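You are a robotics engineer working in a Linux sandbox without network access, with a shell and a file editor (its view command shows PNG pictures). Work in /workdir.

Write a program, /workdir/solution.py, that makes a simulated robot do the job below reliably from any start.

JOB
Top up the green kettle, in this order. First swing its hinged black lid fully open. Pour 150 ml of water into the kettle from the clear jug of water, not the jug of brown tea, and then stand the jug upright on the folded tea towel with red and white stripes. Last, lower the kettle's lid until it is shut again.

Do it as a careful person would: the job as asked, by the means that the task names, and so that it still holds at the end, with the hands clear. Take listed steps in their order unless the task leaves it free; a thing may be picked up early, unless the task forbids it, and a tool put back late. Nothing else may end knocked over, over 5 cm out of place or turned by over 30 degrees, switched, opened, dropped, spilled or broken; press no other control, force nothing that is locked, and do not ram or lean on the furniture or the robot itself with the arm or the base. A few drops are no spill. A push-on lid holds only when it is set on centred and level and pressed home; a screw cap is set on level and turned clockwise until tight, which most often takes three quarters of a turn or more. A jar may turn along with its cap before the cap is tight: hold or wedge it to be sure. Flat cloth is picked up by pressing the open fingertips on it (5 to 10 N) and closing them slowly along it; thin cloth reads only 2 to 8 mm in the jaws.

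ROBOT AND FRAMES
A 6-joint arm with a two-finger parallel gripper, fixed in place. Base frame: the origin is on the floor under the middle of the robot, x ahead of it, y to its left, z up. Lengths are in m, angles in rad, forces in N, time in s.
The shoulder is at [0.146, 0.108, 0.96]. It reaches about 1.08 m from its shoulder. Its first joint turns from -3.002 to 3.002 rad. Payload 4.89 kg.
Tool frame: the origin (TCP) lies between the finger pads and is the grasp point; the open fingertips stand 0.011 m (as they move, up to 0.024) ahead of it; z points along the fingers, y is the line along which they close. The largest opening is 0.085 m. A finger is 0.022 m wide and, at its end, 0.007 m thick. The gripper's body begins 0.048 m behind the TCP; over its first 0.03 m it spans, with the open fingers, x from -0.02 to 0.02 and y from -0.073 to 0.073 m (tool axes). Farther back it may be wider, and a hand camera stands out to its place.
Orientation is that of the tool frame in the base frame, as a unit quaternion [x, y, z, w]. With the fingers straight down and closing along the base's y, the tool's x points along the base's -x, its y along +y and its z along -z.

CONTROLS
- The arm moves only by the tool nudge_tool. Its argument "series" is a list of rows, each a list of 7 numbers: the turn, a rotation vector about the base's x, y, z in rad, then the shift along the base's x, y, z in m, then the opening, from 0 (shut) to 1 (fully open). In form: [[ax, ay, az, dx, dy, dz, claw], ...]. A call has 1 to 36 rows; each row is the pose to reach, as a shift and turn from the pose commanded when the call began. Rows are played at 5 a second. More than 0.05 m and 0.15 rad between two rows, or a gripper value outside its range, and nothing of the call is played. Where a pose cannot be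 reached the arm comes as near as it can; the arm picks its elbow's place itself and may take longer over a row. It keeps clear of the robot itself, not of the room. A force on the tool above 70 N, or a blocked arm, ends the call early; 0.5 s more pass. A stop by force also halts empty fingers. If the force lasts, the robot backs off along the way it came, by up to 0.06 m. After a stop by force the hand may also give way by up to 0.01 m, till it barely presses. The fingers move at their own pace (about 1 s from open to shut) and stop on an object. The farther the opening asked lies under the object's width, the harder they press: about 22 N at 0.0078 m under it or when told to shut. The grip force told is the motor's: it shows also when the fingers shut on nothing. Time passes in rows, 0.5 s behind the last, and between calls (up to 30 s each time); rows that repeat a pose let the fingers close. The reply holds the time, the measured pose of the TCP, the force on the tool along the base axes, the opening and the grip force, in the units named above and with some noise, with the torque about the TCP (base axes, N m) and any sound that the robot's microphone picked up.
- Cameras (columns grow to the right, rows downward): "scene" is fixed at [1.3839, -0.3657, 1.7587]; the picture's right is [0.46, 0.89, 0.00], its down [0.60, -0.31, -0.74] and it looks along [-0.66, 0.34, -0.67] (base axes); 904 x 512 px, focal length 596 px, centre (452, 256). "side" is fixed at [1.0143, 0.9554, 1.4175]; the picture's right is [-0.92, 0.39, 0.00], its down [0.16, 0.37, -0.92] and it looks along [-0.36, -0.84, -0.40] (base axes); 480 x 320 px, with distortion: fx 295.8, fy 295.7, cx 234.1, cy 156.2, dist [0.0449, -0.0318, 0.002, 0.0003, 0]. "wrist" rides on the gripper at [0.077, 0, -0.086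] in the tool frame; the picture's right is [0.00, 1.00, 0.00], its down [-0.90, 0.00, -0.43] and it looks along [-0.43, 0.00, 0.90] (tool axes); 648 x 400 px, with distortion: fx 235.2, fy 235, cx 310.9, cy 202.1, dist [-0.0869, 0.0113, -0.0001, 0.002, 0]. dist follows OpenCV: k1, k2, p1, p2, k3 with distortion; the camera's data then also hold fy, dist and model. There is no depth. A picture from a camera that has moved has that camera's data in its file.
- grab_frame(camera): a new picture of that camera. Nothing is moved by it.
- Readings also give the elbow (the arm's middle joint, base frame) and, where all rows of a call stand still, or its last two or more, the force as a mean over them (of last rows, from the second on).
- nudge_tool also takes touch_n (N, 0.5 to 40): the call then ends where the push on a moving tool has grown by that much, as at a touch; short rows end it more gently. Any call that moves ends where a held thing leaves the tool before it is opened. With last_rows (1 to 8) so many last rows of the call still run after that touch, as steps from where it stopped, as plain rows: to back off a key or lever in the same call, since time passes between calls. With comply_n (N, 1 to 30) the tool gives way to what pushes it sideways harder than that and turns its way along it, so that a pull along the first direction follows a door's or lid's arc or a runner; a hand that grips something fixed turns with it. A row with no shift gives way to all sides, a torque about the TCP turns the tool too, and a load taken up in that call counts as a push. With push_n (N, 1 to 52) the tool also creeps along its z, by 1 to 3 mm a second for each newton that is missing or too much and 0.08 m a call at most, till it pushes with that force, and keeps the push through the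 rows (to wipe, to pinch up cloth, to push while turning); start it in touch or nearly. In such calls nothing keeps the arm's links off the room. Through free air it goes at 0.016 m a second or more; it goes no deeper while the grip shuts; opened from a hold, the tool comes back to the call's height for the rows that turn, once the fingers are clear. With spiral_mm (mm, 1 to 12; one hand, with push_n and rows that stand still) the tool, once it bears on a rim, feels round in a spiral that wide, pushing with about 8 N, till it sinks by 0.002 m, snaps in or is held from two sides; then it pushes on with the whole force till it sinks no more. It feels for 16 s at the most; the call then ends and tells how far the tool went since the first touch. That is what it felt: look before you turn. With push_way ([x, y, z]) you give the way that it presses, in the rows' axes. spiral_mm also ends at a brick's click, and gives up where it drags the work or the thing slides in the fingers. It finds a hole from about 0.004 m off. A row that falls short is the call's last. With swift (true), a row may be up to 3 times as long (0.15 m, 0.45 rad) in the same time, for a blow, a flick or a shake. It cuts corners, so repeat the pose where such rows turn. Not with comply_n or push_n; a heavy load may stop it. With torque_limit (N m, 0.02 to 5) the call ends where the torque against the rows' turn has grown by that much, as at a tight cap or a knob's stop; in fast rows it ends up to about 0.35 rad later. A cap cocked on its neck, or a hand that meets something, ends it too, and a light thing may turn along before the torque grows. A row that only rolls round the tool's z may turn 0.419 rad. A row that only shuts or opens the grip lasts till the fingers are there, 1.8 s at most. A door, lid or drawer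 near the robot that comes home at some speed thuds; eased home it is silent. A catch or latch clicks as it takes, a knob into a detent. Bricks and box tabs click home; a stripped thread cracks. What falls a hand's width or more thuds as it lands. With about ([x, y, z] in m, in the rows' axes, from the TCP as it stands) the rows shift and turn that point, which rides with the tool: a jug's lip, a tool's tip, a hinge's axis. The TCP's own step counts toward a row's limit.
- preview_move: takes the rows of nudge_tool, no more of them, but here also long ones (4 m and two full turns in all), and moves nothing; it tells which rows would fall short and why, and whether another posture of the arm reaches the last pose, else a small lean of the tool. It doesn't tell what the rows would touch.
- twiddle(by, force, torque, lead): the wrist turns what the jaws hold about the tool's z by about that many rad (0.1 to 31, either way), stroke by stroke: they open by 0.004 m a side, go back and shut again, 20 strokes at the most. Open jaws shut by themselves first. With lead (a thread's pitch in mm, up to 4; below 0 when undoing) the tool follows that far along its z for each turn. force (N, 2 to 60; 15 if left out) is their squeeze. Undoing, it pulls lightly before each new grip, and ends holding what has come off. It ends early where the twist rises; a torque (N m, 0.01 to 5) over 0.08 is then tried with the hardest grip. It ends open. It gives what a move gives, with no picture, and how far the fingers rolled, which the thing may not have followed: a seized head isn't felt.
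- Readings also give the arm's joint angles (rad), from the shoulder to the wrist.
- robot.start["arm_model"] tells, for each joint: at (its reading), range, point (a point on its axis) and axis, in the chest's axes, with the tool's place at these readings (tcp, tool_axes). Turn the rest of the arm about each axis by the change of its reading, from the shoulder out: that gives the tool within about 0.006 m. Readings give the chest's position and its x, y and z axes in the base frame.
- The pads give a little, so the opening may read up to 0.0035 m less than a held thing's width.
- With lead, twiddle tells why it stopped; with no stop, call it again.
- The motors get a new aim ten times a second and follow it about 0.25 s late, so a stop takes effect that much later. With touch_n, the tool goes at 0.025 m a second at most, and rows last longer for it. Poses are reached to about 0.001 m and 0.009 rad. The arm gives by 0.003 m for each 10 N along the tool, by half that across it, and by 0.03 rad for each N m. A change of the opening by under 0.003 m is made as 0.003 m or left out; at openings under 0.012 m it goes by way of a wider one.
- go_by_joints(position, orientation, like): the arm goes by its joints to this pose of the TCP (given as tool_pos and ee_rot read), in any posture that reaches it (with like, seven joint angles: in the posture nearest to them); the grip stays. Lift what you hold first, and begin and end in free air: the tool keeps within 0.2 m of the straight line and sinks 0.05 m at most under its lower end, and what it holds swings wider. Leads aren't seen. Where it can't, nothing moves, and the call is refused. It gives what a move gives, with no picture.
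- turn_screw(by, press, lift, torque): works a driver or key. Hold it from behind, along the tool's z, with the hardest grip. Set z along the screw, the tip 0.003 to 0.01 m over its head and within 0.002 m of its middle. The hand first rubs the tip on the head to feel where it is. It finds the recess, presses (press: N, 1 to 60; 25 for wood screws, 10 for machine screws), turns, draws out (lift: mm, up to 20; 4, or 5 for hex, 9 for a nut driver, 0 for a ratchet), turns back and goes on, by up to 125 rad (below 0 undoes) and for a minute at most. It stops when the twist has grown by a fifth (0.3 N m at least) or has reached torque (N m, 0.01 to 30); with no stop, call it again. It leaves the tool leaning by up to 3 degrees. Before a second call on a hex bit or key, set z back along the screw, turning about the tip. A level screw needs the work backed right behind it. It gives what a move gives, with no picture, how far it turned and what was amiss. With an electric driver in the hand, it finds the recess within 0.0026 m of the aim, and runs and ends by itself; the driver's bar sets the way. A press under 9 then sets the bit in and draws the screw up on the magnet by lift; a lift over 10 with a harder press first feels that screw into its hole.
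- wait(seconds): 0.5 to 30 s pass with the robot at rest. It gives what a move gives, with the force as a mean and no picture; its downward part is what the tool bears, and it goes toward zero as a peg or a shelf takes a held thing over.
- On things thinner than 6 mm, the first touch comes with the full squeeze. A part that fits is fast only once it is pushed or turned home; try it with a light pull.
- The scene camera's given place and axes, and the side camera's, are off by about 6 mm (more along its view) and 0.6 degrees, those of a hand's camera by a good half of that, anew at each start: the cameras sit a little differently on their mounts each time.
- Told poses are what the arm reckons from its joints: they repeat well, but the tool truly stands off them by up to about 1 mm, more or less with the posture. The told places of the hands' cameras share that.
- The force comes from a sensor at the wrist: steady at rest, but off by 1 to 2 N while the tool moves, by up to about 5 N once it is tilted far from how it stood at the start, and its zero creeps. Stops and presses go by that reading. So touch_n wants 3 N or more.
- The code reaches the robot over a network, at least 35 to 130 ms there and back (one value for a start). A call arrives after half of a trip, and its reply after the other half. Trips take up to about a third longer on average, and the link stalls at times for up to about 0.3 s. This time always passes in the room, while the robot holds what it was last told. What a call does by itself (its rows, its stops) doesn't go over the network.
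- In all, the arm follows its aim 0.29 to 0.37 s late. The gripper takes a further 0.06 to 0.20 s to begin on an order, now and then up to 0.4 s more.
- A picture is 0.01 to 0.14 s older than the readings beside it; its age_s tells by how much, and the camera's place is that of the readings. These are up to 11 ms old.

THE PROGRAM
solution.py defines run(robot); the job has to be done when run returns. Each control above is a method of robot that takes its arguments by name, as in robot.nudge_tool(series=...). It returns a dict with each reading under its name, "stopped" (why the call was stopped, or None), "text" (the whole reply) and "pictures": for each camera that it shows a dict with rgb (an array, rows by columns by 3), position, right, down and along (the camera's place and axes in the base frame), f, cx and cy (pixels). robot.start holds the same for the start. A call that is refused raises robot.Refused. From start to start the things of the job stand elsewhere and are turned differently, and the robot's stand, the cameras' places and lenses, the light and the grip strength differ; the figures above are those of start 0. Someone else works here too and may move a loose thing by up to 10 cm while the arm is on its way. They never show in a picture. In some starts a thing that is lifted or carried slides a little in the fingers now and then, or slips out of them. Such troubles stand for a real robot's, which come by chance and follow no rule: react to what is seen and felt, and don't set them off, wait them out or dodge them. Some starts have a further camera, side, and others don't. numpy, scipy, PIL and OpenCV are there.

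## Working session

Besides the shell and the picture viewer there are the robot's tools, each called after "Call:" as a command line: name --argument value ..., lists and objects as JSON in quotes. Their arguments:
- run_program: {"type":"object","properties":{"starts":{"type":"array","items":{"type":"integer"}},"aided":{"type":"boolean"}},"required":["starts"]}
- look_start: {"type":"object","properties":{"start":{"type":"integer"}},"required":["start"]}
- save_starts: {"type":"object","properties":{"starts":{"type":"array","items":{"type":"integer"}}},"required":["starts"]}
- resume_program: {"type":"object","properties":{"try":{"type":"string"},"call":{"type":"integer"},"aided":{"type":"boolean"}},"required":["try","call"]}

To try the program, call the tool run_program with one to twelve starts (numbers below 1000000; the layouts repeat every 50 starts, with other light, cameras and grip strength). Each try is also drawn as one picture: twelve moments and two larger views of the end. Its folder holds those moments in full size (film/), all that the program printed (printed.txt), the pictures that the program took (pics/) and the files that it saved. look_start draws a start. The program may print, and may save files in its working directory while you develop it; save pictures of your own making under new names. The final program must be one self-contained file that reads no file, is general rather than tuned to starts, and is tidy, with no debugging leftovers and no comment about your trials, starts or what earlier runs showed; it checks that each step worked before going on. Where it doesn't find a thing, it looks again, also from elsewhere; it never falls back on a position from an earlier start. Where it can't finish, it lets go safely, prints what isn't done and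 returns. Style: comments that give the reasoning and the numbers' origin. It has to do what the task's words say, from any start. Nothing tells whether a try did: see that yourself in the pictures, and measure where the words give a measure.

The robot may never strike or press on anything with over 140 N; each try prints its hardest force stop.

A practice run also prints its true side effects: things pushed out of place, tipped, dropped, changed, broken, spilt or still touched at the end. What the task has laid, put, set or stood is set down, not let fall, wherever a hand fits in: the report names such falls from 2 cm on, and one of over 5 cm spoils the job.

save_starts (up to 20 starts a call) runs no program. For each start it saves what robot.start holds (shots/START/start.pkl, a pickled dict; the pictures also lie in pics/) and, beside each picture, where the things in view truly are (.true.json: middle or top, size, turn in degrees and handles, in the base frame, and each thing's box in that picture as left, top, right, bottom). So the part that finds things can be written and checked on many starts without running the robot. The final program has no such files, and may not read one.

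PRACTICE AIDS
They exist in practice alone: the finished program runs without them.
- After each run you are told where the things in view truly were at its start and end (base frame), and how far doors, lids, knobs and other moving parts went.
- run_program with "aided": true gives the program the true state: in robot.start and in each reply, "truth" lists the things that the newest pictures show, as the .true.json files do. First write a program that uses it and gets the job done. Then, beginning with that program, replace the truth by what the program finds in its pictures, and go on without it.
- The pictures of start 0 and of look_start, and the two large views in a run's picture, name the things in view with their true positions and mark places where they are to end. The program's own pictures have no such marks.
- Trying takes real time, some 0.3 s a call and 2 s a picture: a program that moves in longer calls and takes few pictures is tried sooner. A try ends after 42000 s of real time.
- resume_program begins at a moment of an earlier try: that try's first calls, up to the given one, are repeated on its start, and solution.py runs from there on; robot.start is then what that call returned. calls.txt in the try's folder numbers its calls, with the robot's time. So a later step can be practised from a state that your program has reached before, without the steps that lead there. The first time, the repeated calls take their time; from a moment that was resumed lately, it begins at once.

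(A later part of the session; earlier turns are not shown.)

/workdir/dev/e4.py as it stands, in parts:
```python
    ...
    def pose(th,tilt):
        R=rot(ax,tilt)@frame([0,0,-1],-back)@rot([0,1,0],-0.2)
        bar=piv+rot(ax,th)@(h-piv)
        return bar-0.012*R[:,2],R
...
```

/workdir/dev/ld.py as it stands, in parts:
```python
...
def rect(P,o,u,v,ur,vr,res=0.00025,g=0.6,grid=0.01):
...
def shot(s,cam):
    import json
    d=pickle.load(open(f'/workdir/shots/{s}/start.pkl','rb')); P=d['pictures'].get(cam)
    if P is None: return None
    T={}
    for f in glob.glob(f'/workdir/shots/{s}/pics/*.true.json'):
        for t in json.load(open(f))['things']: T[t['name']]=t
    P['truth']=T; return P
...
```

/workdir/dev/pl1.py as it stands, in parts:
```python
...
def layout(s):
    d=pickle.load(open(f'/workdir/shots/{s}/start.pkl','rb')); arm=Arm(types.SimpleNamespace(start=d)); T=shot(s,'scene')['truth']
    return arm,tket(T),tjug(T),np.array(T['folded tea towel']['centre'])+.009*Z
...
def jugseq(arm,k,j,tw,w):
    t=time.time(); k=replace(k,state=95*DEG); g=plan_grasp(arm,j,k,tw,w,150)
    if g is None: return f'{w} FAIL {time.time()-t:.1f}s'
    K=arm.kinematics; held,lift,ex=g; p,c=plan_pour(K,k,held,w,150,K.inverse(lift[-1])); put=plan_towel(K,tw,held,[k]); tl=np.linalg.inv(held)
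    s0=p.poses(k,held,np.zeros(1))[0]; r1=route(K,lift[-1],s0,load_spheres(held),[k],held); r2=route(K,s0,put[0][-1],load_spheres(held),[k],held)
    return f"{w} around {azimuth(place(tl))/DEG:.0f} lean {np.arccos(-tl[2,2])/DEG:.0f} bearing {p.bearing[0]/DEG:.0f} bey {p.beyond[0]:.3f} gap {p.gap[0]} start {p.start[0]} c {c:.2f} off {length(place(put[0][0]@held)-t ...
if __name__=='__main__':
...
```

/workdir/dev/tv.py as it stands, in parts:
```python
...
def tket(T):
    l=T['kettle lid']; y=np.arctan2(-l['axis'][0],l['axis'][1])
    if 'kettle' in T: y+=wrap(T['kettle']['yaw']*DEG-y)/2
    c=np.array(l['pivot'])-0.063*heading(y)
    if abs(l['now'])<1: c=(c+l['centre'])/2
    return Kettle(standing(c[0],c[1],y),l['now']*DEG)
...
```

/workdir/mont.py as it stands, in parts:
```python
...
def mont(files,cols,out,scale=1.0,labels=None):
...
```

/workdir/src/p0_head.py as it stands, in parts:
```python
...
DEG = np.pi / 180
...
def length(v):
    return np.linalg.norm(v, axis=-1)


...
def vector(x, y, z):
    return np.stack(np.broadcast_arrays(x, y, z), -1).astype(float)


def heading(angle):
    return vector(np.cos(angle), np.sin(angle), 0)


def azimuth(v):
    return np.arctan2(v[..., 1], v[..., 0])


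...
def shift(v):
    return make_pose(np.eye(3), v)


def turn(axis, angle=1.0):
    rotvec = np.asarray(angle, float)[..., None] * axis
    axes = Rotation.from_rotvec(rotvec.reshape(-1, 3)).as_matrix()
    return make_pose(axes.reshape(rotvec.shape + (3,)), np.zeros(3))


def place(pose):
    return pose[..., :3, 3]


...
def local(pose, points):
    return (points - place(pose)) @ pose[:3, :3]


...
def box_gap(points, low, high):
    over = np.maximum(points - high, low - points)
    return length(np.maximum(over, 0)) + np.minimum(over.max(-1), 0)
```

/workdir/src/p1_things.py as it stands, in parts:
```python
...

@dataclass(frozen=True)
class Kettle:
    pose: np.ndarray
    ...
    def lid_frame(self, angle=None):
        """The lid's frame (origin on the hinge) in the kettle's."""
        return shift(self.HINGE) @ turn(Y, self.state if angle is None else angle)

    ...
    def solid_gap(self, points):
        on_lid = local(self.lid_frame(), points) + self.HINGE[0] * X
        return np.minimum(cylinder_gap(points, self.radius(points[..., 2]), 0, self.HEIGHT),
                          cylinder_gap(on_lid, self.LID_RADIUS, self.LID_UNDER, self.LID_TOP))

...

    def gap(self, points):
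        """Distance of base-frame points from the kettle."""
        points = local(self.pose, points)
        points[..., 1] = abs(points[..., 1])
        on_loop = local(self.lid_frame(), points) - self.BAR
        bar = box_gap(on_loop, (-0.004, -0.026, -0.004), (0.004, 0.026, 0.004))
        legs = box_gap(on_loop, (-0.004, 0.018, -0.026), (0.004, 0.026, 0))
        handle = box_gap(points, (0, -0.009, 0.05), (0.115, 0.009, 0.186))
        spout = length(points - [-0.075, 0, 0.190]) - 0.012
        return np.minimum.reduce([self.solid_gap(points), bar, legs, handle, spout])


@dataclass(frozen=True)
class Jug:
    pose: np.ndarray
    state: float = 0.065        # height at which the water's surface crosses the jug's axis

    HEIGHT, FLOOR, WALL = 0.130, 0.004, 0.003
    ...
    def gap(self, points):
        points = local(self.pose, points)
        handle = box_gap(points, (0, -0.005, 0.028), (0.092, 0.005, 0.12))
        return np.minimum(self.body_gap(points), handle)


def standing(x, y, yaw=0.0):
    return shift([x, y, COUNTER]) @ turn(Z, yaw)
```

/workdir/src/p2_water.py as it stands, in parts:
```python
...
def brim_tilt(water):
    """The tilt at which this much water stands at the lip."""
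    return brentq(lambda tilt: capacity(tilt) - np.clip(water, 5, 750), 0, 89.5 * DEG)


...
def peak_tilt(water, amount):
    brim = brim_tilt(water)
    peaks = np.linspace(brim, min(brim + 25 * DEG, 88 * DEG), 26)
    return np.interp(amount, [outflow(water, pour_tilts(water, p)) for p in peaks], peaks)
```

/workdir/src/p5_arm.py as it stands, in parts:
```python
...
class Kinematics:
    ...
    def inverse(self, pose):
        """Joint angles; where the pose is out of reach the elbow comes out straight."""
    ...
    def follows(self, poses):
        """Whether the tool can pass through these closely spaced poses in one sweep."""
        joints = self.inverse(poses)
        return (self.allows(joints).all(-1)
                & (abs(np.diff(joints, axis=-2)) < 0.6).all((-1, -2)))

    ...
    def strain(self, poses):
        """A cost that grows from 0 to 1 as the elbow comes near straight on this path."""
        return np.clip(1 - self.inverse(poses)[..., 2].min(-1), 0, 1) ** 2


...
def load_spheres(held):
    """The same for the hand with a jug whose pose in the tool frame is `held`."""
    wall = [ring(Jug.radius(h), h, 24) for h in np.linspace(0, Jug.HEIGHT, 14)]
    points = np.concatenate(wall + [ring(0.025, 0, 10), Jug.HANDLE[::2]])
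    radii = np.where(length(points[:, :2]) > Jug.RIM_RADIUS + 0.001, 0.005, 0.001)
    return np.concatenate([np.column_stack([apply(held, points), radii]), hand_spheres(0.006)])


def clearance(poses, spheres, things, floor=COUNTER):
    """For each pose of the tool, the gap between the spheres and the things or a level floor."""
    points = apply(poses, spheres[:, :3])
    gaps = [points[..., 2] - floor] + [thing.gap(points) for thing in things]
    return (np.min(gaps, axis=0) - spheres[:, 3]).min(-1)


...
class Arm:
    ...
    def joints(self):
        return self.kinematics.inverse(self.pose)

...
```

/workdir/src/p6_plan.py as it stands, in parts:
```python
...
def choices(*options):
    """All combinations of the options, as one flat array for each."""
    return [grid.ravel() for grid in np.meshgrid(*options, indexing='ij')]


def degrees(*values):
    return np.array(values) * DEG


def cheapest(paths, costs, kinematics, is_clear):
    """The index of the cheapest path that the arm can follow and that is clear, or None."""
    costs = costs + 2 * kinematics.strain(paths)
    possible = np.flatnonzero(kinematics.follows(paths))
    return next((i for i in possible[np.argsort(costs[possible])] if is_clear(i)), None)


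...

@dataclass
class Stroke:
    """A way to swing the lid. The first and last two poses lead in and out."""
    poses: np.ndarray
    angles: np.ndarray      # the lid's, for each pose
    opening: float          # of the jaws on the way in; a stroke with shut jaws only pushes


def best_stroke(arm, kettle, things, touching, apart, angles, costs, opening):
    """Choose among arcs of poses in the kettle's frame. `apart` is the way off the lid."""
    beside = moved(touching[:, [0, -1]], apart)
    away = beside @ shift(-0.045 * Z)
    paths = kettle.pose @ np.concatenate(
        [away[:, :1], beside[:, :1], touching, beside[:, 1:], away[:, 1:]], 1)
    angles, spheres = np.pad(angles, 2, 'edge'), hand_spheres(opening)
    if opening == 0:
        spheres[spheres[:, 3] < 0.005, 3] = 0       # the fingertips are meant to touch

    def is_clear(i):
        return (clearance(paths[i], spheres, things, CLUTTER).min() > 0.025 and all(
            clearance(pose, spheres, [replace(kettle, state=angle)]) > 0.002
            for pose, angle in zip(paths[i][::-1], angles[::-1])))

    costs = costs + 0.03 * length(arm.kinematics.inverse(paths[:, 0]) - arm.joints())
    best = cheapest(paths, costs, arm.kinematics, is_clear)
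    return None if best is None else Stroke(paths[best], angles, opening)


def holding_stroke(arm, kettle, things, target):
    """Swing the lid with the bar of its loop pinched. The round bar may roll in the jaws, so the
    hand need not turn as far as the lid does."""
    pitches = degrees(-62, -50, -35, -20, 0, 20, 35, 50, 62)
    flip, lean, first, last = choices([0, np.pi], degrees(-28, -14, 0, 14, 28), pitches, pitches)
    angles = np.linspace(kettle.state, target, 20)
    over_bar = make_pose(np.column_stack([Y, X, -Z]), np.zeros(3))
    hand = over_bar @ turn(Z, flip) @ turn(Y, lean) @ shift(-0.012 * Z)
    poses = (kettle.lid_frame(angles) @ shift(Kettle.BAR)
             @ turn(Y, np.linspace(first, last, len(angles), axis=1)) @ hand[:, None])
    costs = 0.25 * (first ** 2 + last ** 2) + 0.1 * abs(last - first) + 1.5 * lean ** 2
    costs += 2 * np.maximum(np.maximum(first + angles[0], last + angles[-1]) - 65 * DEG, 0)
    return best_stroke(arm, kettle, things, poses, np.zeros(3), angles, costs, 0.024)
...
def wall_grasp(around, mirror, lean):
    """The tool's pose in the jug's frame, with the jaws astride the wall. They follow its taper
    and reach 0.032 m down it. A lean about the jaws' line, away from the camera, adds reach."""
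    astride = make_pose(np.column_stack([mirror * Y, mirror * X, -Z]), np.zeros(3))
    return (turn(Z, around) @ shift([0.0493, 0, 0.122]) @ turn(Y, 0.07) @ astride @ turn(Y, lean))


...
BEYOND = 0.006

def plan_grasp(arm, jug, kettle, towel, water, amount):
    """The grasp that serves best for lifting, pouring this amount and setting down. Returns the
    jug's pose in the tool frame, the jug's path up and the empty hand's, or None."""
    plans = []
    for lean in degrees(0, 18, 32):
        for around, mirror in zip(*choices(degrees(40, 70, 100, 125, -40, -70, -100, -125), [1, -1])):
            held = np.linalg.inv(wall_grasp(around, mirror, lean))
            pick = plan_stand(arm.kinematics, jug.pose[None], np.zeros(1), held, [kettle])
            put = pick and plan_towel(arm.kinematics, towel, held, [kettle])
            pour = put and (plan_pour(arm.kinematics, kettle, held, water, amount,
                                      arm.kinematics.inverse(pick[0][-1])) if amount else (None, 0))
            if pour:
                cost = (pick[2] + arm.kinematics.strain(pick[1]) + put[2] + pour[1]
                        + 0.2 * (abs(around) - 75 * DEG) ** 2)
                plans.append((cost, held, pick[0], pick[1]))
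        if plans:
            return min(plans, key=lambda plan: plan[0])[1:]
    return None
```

```bash
cd /workdir/dev && cat > pl3.py <<'EOF'
from pl1 import *
arm,k,j,tw=layout(0); K=arm.kinematics
def poses(kettle,held,tilts,bearing,beyond,side,gap,delta):
    slope=np.maximum(86*DEG-tilts,0)
    height=(Kettle.MOUTH_RADIUS+beyond)*np.tan(slope)+gap/np.cos(slope)
    tool=np.linalg.inv(held)
    return (shift(place(kettle.pose)+Kettle.HEIGHT*Z)@turn(Z,bearing)@shift(vector(beyond,side,height))@turn(Y,tilts)@shift([-Jug.RIM_RADIUS,0,-Jug.HEIGHT])@turn(Z,np.pi+delta-azimuth(place(tool)))@tool)
import sys
for name,sides,deltas,leans in [('plain',[0],[0],[0]),('side',[0,.01,-.01],[0],[0]),('side+d20',[0,.01,-.01],[0,20,-20],[0]),('side+lean15',[0,.01,-.01],[0],[0,15,-15])]:
  for w in (310,480):
    arrival=brim_tilt(w)-3*DEG; tilts=np.linspace(arrival,peak_tilt(w,150)+3*DEG,3)
    for r in (0.62,0.72,0.8,0.88):
        row=''
        for yaw in range(0,360,10):
            p=K.base+r*heading(-0.4); k=Kettle(standing(p[0],p[1],yaw*DEG-0.4),95*DEG); okb=set()
            b,s,d=(c[:,None] for c in choices(np.arange(0,360,5)*DEG,sides,degrees(*deltas)))
            for mirror,around,lean in itertools.product((1,-1),(70,-70),leans):
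                held=np.linalg.inv(wall_grasp(around*DEG,mirror,lean*DEG)); sp=load_spheres(held)
                P=poses(k,held,tilts,b,BEYOND,s,0.012,d); f=np.flatnonzero(K.follows(P)&~np.isin(b[:,0],list(okb)))
                if len(f): okb|=set(b[f[clearance(P[f],sp,[k]).min(1)>0.009],0])
            row+=f'{len(okb):3d}'
        print(f'{name:12s}',w,f'{r:.2f}',row,flush=True)
EOF
time python pl3.py
```

```text
plain        310 0.62  10  8  6  4  3  4  6  8  8  8  8  9 10 10 10 10 10 10 10 11 12 14 14 12 10  8  8  8  8  8  8  8  9 10 10 10
plain        310 0.72   4  3  2  2  3  4  6  8  8  8  8  8  8  8  8  9 10 10 10 10  9  9  9  8  8  8  8  8  8  8  8  8  8  8  7  5
plain        310 0.80   1  2  2  2  3  4  6  8  8  8  8  8  8  8  8  9 10 10  8  7  6  6  8  8  8  8  8  8  8  8  8  8  8  6  4  2
plain        310 0.88   0  0  0  0  2  4  6  8  8  8  8  8  8  8  8  7  5  3  1  2  4  6  8  8  8  8  8  8  8  8  7  5  3  1  0  0
plain        480 0.62  23 23 21 19 17 15 14 16 18 20 22 24 26 28 28 28 28 28 28 28 28 28 28 27 25 23 21 19 17 15 14 16 18 20 22 23
plain        480 0.72   9  9  9 11 13 14 14 14 14 14 15 17 19 21 23 25 27 28 28 28 26 24 22 20 18 16 14 14 14 14 14 14 12 10  9  9
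plain        480 0.80   0  2  4  6  8 10 12 14 14 14 14 14 14 16 18 20 22 22 22 22 20 18 16 14 14 14 14 14 14 12 10  8  6  4  2  0
plain        480 0.88   0  0  0  0  0  0  0  0  0  0  0  0  0  0  0  0  0  0  0  0  0  0  0  0  0  0  0  0  0  0  0  0  0  0  0  0
side         310 0.62  16 12  9  9  9  8  8 10 12 12 13 14 14 14 15 16 15 14 16 18 19 18 18 18 17 14 12 12 12 12 12 14 15 15 15 16
side         310 0.72   7  5  3  4  6  7  8 10 12 12 12 12 12 12 13 14 14 14 14 15 14 13 13 12 12 12 12 12 12 12 12 12 12 11  9  8
side         310 0.80   4  2  2  4  6  7  8 10 12 12 12 12 12 12 13 14 13 12 12 12 11  9 10 12 12 12 12 12 12 12 12 12 10  8  6  5
side         310 0.88   0  0  0  2  4  6  8 10 12 12 12 12 12 12 10  9  7  5  5  4  6  8 10 12 12 12 12 12 12 12 10  8  6  4  2  0
side         480 0.62  28 27 26 24 22 20 20 21 23 25 27 29 30 32 34 34 34 34 34 34 34 34 32 31 29 27 25 23 21 20 20 22 24 26 27 28
side         480 0.72  14 14 14 14 15 17 17 17 17 18 20 22 24 26 28 29 31 33 33 32 30 28 26 24 22 20 18 17 17 17 17 16 14 14 14 14
side         480 0.80   4  5  7  9 11 13 15 16 16 17 17 17 19 21 23 24 25 25 25 25 23 23 21 19 17 17 17 17 16 15 13 11  9  7  5  4
side         480 0.88   0  0  0  0  0  0  0  0  0  0  0  0  0  0  0  0  0  0  0  0  0  0  0  0  0  0  0  0  0  0  0  0  0  0  0  0
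side+d20     310 0.62  23 21 16 15 15 14 14 14 14 14 17 19 22 24 24 25 23 22 25 28 28 27 25 23 21 18 14 14 14 14 14 16 18 20 22 24
side+d20     310 0.72  12 12 10  9 11 12 14 14 14 14 14 14 15 17 18 18 18 19 23 26 24 21 19 16 14 14 14 14 14 14 14 14 14 12 12 12
side+d20     310 0.80   6  6  7  9 11 12 14 14 14 14 14 14 14 14 15 16 16 15 19 22 20 17 14 14 14 14 14 14 14 14 14 13 11  9  7  6
side+d20     310 0.88   1  3  5  7  9 11 13 14 14 14 14 14 14 14 14 12 11  9 10 12 12 13 14 14 14 14 14 14 14 14 12 10  8  6  4  2
side+d20     480 0.62  29 29 27 25 23 21 21 21 23 25 27 29 31 33 34 34 34 34 34 34 34 34 33 32 30 28 26 24 22 21 21 22 24 26 28 29
side+d20     480 0.72  16 16 16 16 16 17 17 17 17 19 21 23 25 27 29 30 32 34 34 32 31 29 27 25 23 21 19 17 17 17 17 16 16 16 16 16
side+d20     480 0.80   8  8  9 11 13 15 16 17 17 17 17 19 21 23 25 27 29 28 28 27 27 25 23 21 19 17 17 17 17 16 15 13 11  9  8  8
side+d20     480 0.88   0  0  0  0  0  0  0  0  0  0  0  0  0  0  0  0  0  0  0  0  0  0  0  0  0  0  0  0  0  0  0  0  0  0  0  0
side+lean15  310 0.62  25 19 17 17 16 15 13 13 15 15 16 20 22 22 24 24 24 22 23 27 29 30 29 27 25 18 15 15 15 16 18 20 21 23 25 26
side+lean15  310 0.72  11 11 11 11 10 11 11 13 15 15 15 15 15 15 17 19 20 20 23 27 27 26 22 15 15 15 15 15 15 15 15 15 15 14 13 12
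side+lean15  310 0.80   9  9  9 10 12 12 12 14 15 15 15 15 15 15 16 18 19 19 22 23 22 15 15 15 15 15 15 15 15 15 15 15 13 11 11 10
side+lean15  310 0.88   3  3  4  6  8 10 12 14 15 15 15 15 15 15 15 15 15 13 12 11 13 15 15 15 15 15 15 15 15 15 15 13 11  9  7  5
side+lean15  480 0.62  33 32 30 28 27 27 27 27 27 28 30 32 34 34 34 34 34 34 34 34 34 34 34 34 32 31 29 27 27 27 27 27 27 29 31 33
side+lean15  480 0.72  22 22 21 21 19 17 17 18 19 21 23 26 28 29 31 33 34 34 34 34 33 32 30 28 26 24 22 20 18 17 17 19 21 22 22 22
side+lean15  480 0.80  14 14 14 14 16 17 17 17 17 18 20 22 24 26 28 30 32 34 34 32 30 28 26 24 22 20 18 17 17 17 17 16 14 14 14 14
side+lean15  480 0.88   3  4  6  8 10 12 14 13 12 10  9 10 12 13 11 14 19 22 24 22 18 14 11 12 11 10  9 10 12 13 13 11  9  7  5  3
real	3m53.602s
user	3m38.786s
sys	0m14.904s
```

```bash
cd /workdir/dev && python -c "
from tv import *
def back(P,u,v,z):
    d=np.array(P['along'])+(u-P['cx'])/P['f']*np.array(P['right'])+(v-P['cy'])/P['f']*np.array(P['down']); o=np.array(P['position']); return o+d*(z-o[2])/d[2]
P=shot(0,'scene'); print(back(P,271,493,1.07),back(P,262,455,1.07), back(P,263,385,1.07))
ims=[]
for s in range(20):
    P=shot(s,'scene'); k=tket(P['truth']); c=place(k.pose)+0.2*Z
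    im=rect(P,c,-Y,X,(-0.15,0.35),(-0.12,0.33),res=0.0016,g=0.8,grid=1)
    cv2.circle(im,(int(0.15/0.0016),int(0.33/0.0016)),int(0.135/0.0016),(0,255,255),1)
    ims.append(im)
mont(ims,5,'/workdir/v/a.png',labels=list(range(20)))
"
```

```text
[ 0.9833 -0.4034  1.07  ] [ 0.9289 -0.4008  1.07  ] [ 0.8237 -0.3734  1.07  ]
```

View /workdir/v/a.png

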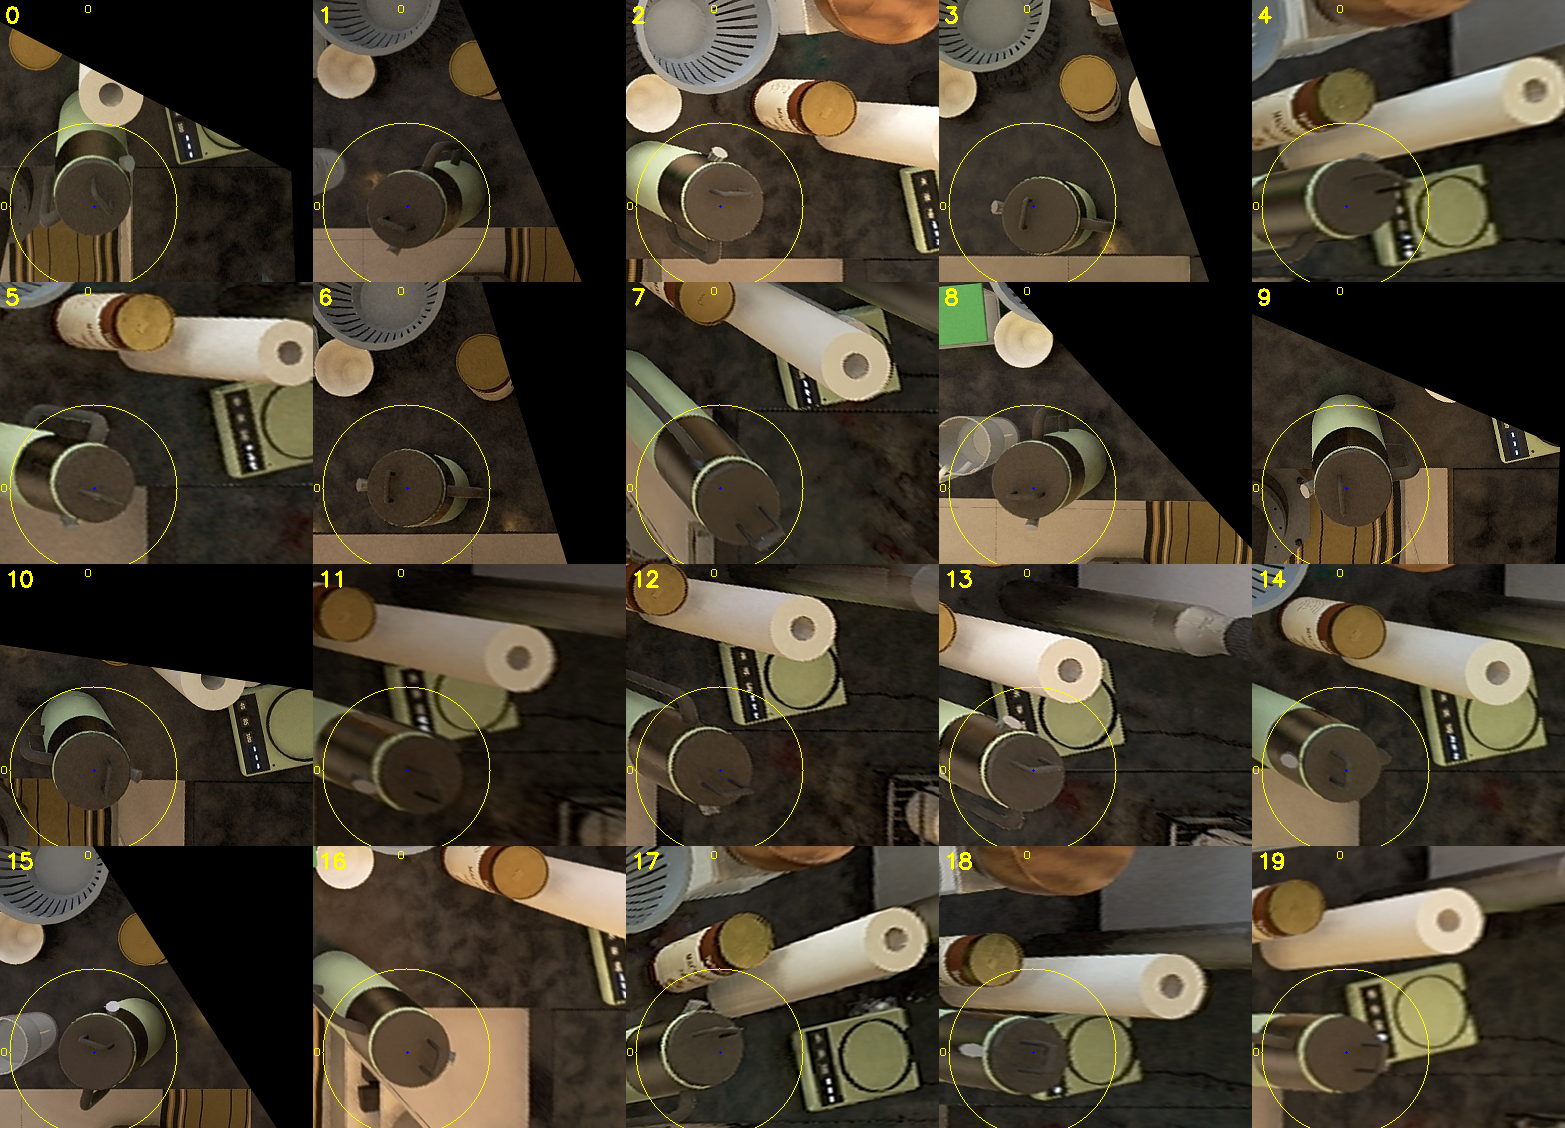

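```bash
cd /workdir && python - <<'EOF'
import re
s=open('src/p1_things.py').read()
old=s[s.index('    def gap(self, points):\n        """Distance of base-frame points from the kettle."""'):s.index('@dataclass(frozen=True)\nclass Jug')]
new='''    def gap(self, points):
        """Distance of base-frame points from the kettle, and from the corner behind it on the
        right, where things as tall as it, such as the kitchen roll, are kept."""
        offsets = points - place(self.pose)
        corner = np.maximum(box_gap(offsets, (0.09, -0.5, 0), (0.5, 0.03, 0.2)),
                            0.13 - length(offsets[..., :2]))
        points = local(self.pose, points)
        points[..., 1] = abs(points[..., 1])
        on_loop = local(self.lid_frame(), points) - self.BAR
        bar = box_gap(on_loop, (-0.004, -0.026, -0.004), (0.004, 0.026, 0.004))
        legs = box_gap(on_loop, (-0.004, 0.018, -0.026), (0.004, 0.026, 0))
        handle = box_gap(points, (0, -0.009, 0.05), (0.115, 0.009, 0.186))
        spout = length(points - [-0.075, 0, 0.190]) - 0.012
        return np.minimum.reduce([self.solid_gap(points), bar, legs, handle, spout, corner])


'''
open('src/p1_things.py','w').write(s.replace(old,new))
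s=open('src/p6_plan.py').read()
old=s[s.index('@dataclass\nclass Pour:'):s.index('def plan_grasp')]
new='''@dataclass
class Pour:
    """How the jug comes to the kettle as it tilts. The fields may be columns of choices."""
    bearing: float      # the way that the water runs
    beyond: float       # how far the lip is past the middle of the kettle's mouth
    beside: float       # and how far to the left of it
    arrival: float      # the tilt from which on the lip is there
    start: np.ndarray   # the upright jug's lip, from the middle of the mouth

    BEYOND = 0.006      # the stream curls back under the lip before it falls
    GAP = 0.012         # between the jug's wall and the kettle's rim

    def poses(self, kettle, held, tilts):
        """The tool's poses for these tilts. The lip is the part of the rim opposite the jaws."""
        # The wall slopes down behind the lip by 90 degrees less the tilt and its 4 of taper.
        slope = np.maximum(86 * DEG - np.maximum(tilts, self.arrival), 0)
        height = (Kettle.MOUTH_RADIUS + self.beyond) * np.tan(slope) + self.GAP / np.cos(slope)
        over = place(turn(Z, self.bearing) @ shift(vector(self.beyond, self.beside, height)))
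        share = np.minimum(tilts / self.arrival, 1)[..., None]
        lips = place(kettle.pose) + Kettle.HEIGHT * Z + share * over + (1 - share) * self.start
        tool = np.linalg.inv(held)
        return (shift(lips) @ turn(Z, self.bearing) @ turn(Y, tilts)
                @ shift([-Jug.RIM_RADIUS, 0, -Jug.HEIGHT])
                @ turn(Z, np.pi - azimuth(place(tool))) @ tool)


def plan_pour(kinematics, kettle, held, water, amount, near):
    """The best way to pour that begins near these joint angles, and its cost, or None.
    The hand passes over the kettle, so the water has to run roughly along the open lid."""
    arrival, spheres = brim_tilt(water) - 3 * DEG, load_spheres(held)
    pouring = np.linspace(arrival, peak_tilt(water, amount) + 3 * DEG, 4)
    bearing, beyond, beside = (column[:, None] for column in choices(
        np.arange(0, 360, 5) * DEG, [Pour.BEYOND, Pour.BEYOND - 0.012], [0, 0.008, -0.008]))
    paths = Pour(bearing, beyond, beside, arrival, np.zeros(3)).poses(kettle, held, pouring)
    costs = (50 * (Pour.BEYOND - beyond) + 20 * abs(beside)
             + 2 * (heading(bearing) @ kettle.pose[:3, 0]) ** 2)[:, 0] + 2 * kinematics.strain(paths)
    costs += 0.15 * length((kinematics.inverse(paths[:, 0]) - near)[:, :5])
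    possible = np.flatnonzero(kinematics.follows(paths))

    nearing = np.linspace(0, arrival, 12)
    around, away, height = choices(np.arange(0, 360, 20) * DEG, [0.1, 0.15, 0.21], [0.075, 0.115])
    starts = (away[:, None] * heading(around) + height[:, None] * Z)[:, None]
    needed = np.interp(nearing, [0, arrival], [0.03, 0.009])
    for i in possible[np.argsort(costs[possible])]:
        if clearance(paths[i], spheres, [kettle]).min() < needed[-1]:
            continue
        pour = Pour(bearing[i], beyond[i], beside[i], arrival, starts)
        ways = pour.poses(kettle, held, nearing)
        efforts = (away + height + 0.1 * (1 + np.cos(around - bearing[i]))
                   + 0.04 * length(kinematics.inverse(ways[:, 0]) - near))
        best = cheapest(ways, efforts, kinematics,
                        lambda way: (clearance(ways[way], spheres, [kettle]) >= needed).all())
        if best is not None:
            return replace(pour, start=starts[best]), costs[i] + efforts[best]
    return None


'''
open('src/p6_plan.py','w').write(s.replace(old,new))
s=open('dev/pl1.py').read()
s=s.replace("gap {p.gap[0]}","side {p.beside[0]}")
open('dev/pl1.py','w').write(s)
EOF
cd dev && time python pl1.py | grep -v "hold>"
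```

```text
0 rk 0.83 rel yaw 156 rj 0.83 rt 0.87
    320 FAIL 5.3s
    480 around -70 lean 4 bearing 90 bey 0.006 side 0.008 start [-0.2  -0.07  0.07] c 3.02 off 0.000 routes 179 203 2.9s
1 rk 0.66 rel yaw 0 rj 0.67 rt 0.72
    320 around -70 lean 4 bearing 245 bey 0.006 side 0.0 start [0.03 0.15 0.07] c 0.47 off 0.000 routes 27 32 2.3s
    480 around -70 lean 4 bearing 250 bey 0.006 side 0.0 start [0.02 0.1  0.12] c 0.42 off 0.000 routes 27 34 2.0s
2 rk 0.82 rel yaw -177 rj 0.83 rt 0.91
    320 around 100 lean 4 bearing 250 bey -0.006 side 0.0 start [-0.1   0.18  0.07] c 1.72 off 0.000 routes 18 32 4.2s
    480 around 100 lean 4 bearing 250 bey -0.006 side -0.008 start [-0.1   0.18  0.07] c 2.51 off 0.000 routes 18 32 6.4s
3 rk 0.70 rel yaw -84 rj 0.77 rt 0.89
    320 around -70 lean 4 bearing 215 bey -0.006 side -0.008 start [-0.04  0.21  0.12] c 2.47 off 0.000 routes 51 70 3.4s
    480 around -70 lean 4 bearing 220 bey 0.006 side 0.0 start [0.04 0.21 0.07] c 1.75 off 0.000 routes 72 50 5.4s
4 rk 0.72 rel yaw 164 rj 0.69 rt 0.87
    320 around 40 lean 4 bearing 80 bey 0.006 side 0.0 start [-0.11 -0.1   0.07] c 0.67 off 0.000 routes 103 209 11.0s
    480 around 70 lean 4 bearing 75 bey 0.006 side 0.0 start [-0.08 -0.13  0.07] c 0.59 off 0.000 routes 104 199 7.8s
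5 rk 0.67 rel yaw -10 rj 0.75 rt 0.90
    320 around 40 lean 4 bearing 250 bey 0.006 side 0.0 start [-0.02  0.1   0.12] c 0.43 off 0.012 routes 25 83 3.2s
    480 around 70 lean 4 bearing 70 bey 0.006 side 0.0 start [-0.05 -0.09  0.12] c 0.44 off 0.012 routes 108 146 4.2s
6 rk 0.73 rel yaw -73 rj 0.67 rt 0.84
    320 around 70 lean 4 bearing 215 bey 0.006 side -0.008 start [-0.04  0.21  0.12] c 1.56 off 0.000 routes 27 54 3.0s
    480 around 70 lean 4 bearing 215 bey 0.006 side -0.008 start [-0.04  0.21  0.12] c 1.51 off 0.000 routes 27 54 2.8s
7 rk 0.66 rel yaw 64 rj 0.60 rt 0.85
    320 around -40 lean 4 bearing 110 bey 0.006 side 0.0 start [-0.11 -0.1   0.12] c 0.78 off 0.000 routes 109 185 2.7s
    480 around -70 lean 4 bearing 110 bey 0.006 side 0.0 start [-0.16 -0.13  0.12] c 0.77 off 0.000 routes 77 181 2.4s
8 rk 0.68 rel yaw 10 rj 0.72 rt 0.73
    320 around 70 lean 4 bearing 85 bey 0.006 side 0.0 start [-0.08 -0.13  0.07] c 0.44 off 0.000 routes 93 98 2.8s
    480 around 70 lean 4 bearing 90 bey 0.006 side 0.0 start [-0.08 -0.13  0.07] c 0.41 off 0.000 routes 95 101 1.9s
9 rk 0.69 rel yaw -58 rj 0.78 rt 0.85
    320 around -70 lean 4 bearing 220 bey 0.006 side 0.0 start [-0.03  0.15  0.12] c 1.19 off 0.000 routes 48 72 1.9s
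    480 around -70 lean 4 bearing 220 bey 0.006 side 0.0 start [-0.03  0.15  0.12] c 1.14 off 0.000 routes 48 72 1.5s
10 rk 0.75 rel yaw 102 rj 0.63 rt 0.73
    320 around 40 lean 32 bearing 105 bey 0.006 side -0.008 start [-0.03 -0.15  0.12] c 2.37 off 0.000 routes 117 FAIL 12.8s
    480 around 70 lean 4 bearing 60 bey 0.006 side 0.008 start [-0.08 -0.06  0.12] c 2.82 off 0.000 routes 78 101 7.6s
11 rk 0.74 rel yaw -48 rj 0.75 rt 0.88
    320 around 40 lean 4 bearing 220 bey 0.006 side 0.0 start [-0.04  0.21  0.07] c 0.89 off 0.000 routes 43 85 1.7s
    480 around 70 lean 4 bearing 220 bey 0.006 side 0.0 start [-0.04  0.21  0.07] c 0.85 off 0.000 routes 32 85 3.4s
12 rk 0.66 rel yaw 37 rj 0.67 rt 0.79
    320 around 70 lean 4 bearing 100 bey 0.006 side 0.0 start [-0.16 -0.13  0.07] c 0.60 off 0.000 routes 93 165 2.4s
    480 around 70 lean 4 bearing 100 bey 0.006 side 0.0 start [-0.16 -0.13  0.07] c 0.54 off 0.000 routes 93 165 2.1s
13 rk 0.73 rel yaw -145 rj 0.63 rt 0.73
    320 around -70 lean 4 bearing 245 bey 0.006 side 0.0 start [0.02 0.1  0.12] c 1.53 off 0.000 routes 41 38 14.8s
    480 around -70 lean 4 bearing 245 bey 0.006 side 0.0 start [0.02 0.1  0.12] c 1.37 off 0.000 routes 41 38 31.4s
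14 rk 0.75 rel yaw -71 rj 0.77 rt 0.74
    320 around -70 lean 4 bearing 215 bey 0.006 side -0.008 start [-0.04  0.21  0.07] c 1.43 off 0.000 routes 17 41 1.3s
    480 around -70 lean 4 bearing 215 bey 0.006 side -0.008 start [-0.04  0.21  0.07] c 1.39 off 0.000 routes 17 41 1.3s
15 rk 0.77 rel yaw -177 rj 0.72 rt 0.78
    320 around -40 lean 4 bearing 240 bey 0.006 side 0.0 start [0.03 0.15 0.07] c 0.70 off 0.000 routes 27 65 4.3s
    480 around -70 lean 4 bearing 75 bey 0.006 side 0.0 start [-0.08 -0.13  0.07] c 0.78 off 0.000 routes 164 197 8.7s
16 rk 0.61 rel yaw 85 rj 0.60 rt 0.86
    320 around 70 lean 4 bearing 30 bey -0.006 side -0.008 start [-0.09 -0.03  0.07] c 3.36 off 0.000 routes 104 325 4.8s
    480 around 70 lean 4 bearing 115 bey 0.006 side 0.008 start [-0.03 -0.15  0.07] c 1.77 off 0.000 routes 135 FAIL 4.0s
17 rk 0.64 rel yaw -173 rj 0.66 rt 0.84
    320 around 70 lean 4 bearing 265 bey 0.006 side 0.0 start [0.02 0.1  0.12] c 0.46 off 0.000 routes 37 59 4.7s
    480 around 70 lean 4 bearing 265 bey 0.006 side 0.0 start [-0.02  0.1   0.12] c 0.42 off 0.000 routes 28 66 3.2s
18 rk 0.77 rel yaw -82 rj 0.65 rt 0.85
    320 around 40 lean 18 bearing 215 bey 0.006 side -0.008 start [-0.04  0.21  0.12] c 1.59 off 0.000 routes 57 165 8.7s
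    480 around 70 lean 4 bearing 225 bey -0.006 side 0.0 start [-0.04  0.21  0.07] c 2.38 off 0.000 routes 60 55 23.9s
19 rk 0.77 rel yaw 102 rj 0.76 rt 0.78
    320 around -70 lean 32 bearing 100 bey -0.006 side -0.008 start [-0.11 -0.18  0.12] c 2.97 off 0.000 routes 168 245 15.9s
    480 around -70 lean 18 bearing 30 bey -0.006 side 0.0 start [-0.1   0.    0.12] c 2.87 off 0.000 routes FAIL FAIL 27.3s/workdir/dev/pl1.py:13: RuntimeWarning: invalid value encountered in arcsin
  o.append(f"{'hold' if st.opening else 'push'}>{st.angles[-1]/DEG:.0f}(el{np.arcsin(-z[:,2])/DEG} e{arm.kinematics.inverse(st.poses)[:,2].min():.2f} {time.time()-t:.1f}s)"); k=replace(k,state=st.angles[-1])

real	4m26.755s
user	4m25.024s
sys	0m1.000s
```

```bash
cd /workdir/dev && python -c "
from pl1 import *
arm,k,j,tw=layout(0); K=arm.kinematics; print(K.limits,K.base,K.upper,K.fore,K.offset,K.wrist,K.hand); print(arm.joints()); print(arm.camera)
for s in range(20):
    arm,k,j,tw=layout(s); print(s,arm.kinematics.base,place(arm.pose),arm.joints(),arm.fixed_cameras)
"; cat e7.py | head -80
```

```text
[[-2.97  2.97]
 [-1.66  1.95]
 [ 0.03  2.86]
 [-1.15  4.76]
 [-2.97  2.97]
 [-3.05  3.05]] [0.06 0.   0.96] 0.42495694377082904 0.3920063399848029 0.13396295000000003 0.09999369999999999 0.24205004999999993
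[-0.67 -0.19  1.19  1.    1.57 -0.67]
[[-0.   -0.9  -0.43  0.08]
 [ 1.   -0.   -0.   -0.  ]
 [ 0.   -0.43  0.9  -0.09]
 [ 0.    0.    0.    1.  ]]
0 [0.06 0.   0.96] [ 0.42 -0.11  1.35] [-0.67 -0.19  1.19  1.    1.57 -0.67] ['scene', 'side']
1 [0.06 0.   0.96] [ 0.39 -0.01  1.33] [-0.44 -0.32  1.32  1.01  1.57 -0.44] ['scene', 'side']
2 [0.06 0.   0.96] [0.38 0.09 1.36] [-0.14 -0.27  1.21  0.94  1.57 -0.14] ['scene', 'side']
3 [0.06 0.   0.96] [ 0.37 -0.13  1.3 ] [-0.8  -0.35  1.44  1.09  1.57 -0.8 ] ['scene', 'side']
4 [ 0.06 -0.    0.96] [ 0.46 -0.11  1.28] [-0.59 -0.17  1.38  1.21  1.57 -0.59] ['scene', 'side']
5 [0.06 0.   0.96] [ 0.3  -0.24  1.37] [-1.18 -0.22  1.14  0.91  1.57 -1.18] ['scene', 'side']
6 [ 0.06 -0.    0.96] [ 0.35 -0.16  1.31] [-0.92 -0.33  1.4   1.07  1.57 -0.92] ['scene', 'side']
7 [ 0.06 -0.    0.96] [ 0.34 -0.19  1.31] [-1.   -0.32  1.38  1.06  1.57 -1.  ] ['scene', 'side']
8 [ 0.06 -0.    0.96] [ 0.3  -0.24  1.39] [-1.18 -0.2   1.07  0.87  1.57 -1.18] ['scene', 'side']
9 [ 0.06 -0.    0.96] [0.43 0.15 1.28] [ 0.03 -0.21  1.41  1.2   1.57  0.03] ['scene', 'side']
10 [0.06 0.   0.96] [0.33 0.2  1.35] [ 0.21 -0.27  1.25  0.98  1.57  0.21] ['scene', 'side']
11 [0.06 0.   0.96] [0.47 0.08 1.28] [-0.13 -0.17  1.38  1.21  1.57 -0.12] ['scene', 'side']
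12 [0.06 0.   0.96] [0.39 0.03 1.33] [-0.33 -0.32  1.34  1.02  1.57 -0.33] ['scene', 'side']
13 [0.06 0.   0.96] [0.34 0.19 1.31] [ 0.18 -0.33  1.4   1.07  1.57  0.18] ['scene', 'side']
14 [0.06 0.   0.96] [0.37 0.11 1.35] [-0.09 -0.28  1.23  0.95  1.57 -0.09] ['scene', 'side']
15 [0.06 0.   0.96] [0.39 0.01 1.36] [-0.4  -0.28  1.22  0.94  1.57 -0.39] ['scene', 'side']
16 [0.06 0.   0.96] [ 0.39 -0.03  1.35] [-0.5  -0.29  1.25  0.96  1.57 -0.5 ] ['scene', 'side']
17 [0.06 0.   0.96] [ 0.3  -0.25  1.32] [-1.21 -0.29  1.33  1.04  1.57 -1.21] ['scene', 'side']
18 [ 0.06 -0.    0.96] [0.32 0.29 1.28] [ 0.48 -0.23  1.43  1.19  1.57  0.48] ['scene', 'side']
19 [ 0.06 -0.    0.96] [0.47 0.06 1.28] [-0.18 -0.18  1.38  1.21  1.57 -0.18] ['scene', 'side']
import re
def run(robot):
    A=Arm(robot); q=ik(A.p,A.R)
    def prev(qs,c):
        rows=[]
        for q in qs:
            p,R=fk(q); rows.append([*map(float,Rot.from_matrix(R@A.R.T).as_rotvec()),*map(float,p-A.p),c])
        return robot.preview_move(series=rows)
    A.grip(0.006)
    for end in (2.96,0.15):
      print('end',end, np.linspace(-3,3,13))
      for q4 in (0.3,0.9,1.5,2.1,2.7):
        out=[]
        for q6 in np.linspace(-3,3,13) if end>2 else (-3,-1.5,0,1.5):
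            a=np.array([-0.3,0.4,1.1,q4,1.57,q6]); b=a.copy(); b[4]=end
            qs=list(np.linspace(q,a,9)[1:])+list(np.linspace(a,b,29)[1:])
            r=prev(qs,0.07)
            m=re.search(r'\(row (\d+): ([^;]*)',r['text'])
            out.append('ok' if 'would fall short' not in r or not m else f"{qs[int(m[1])-1][4]:.2f}"+('' if 'body' in m[2] else m[2][:14]))
        print(q4,' '.join(out))
    print(prev([q],0.07))
```

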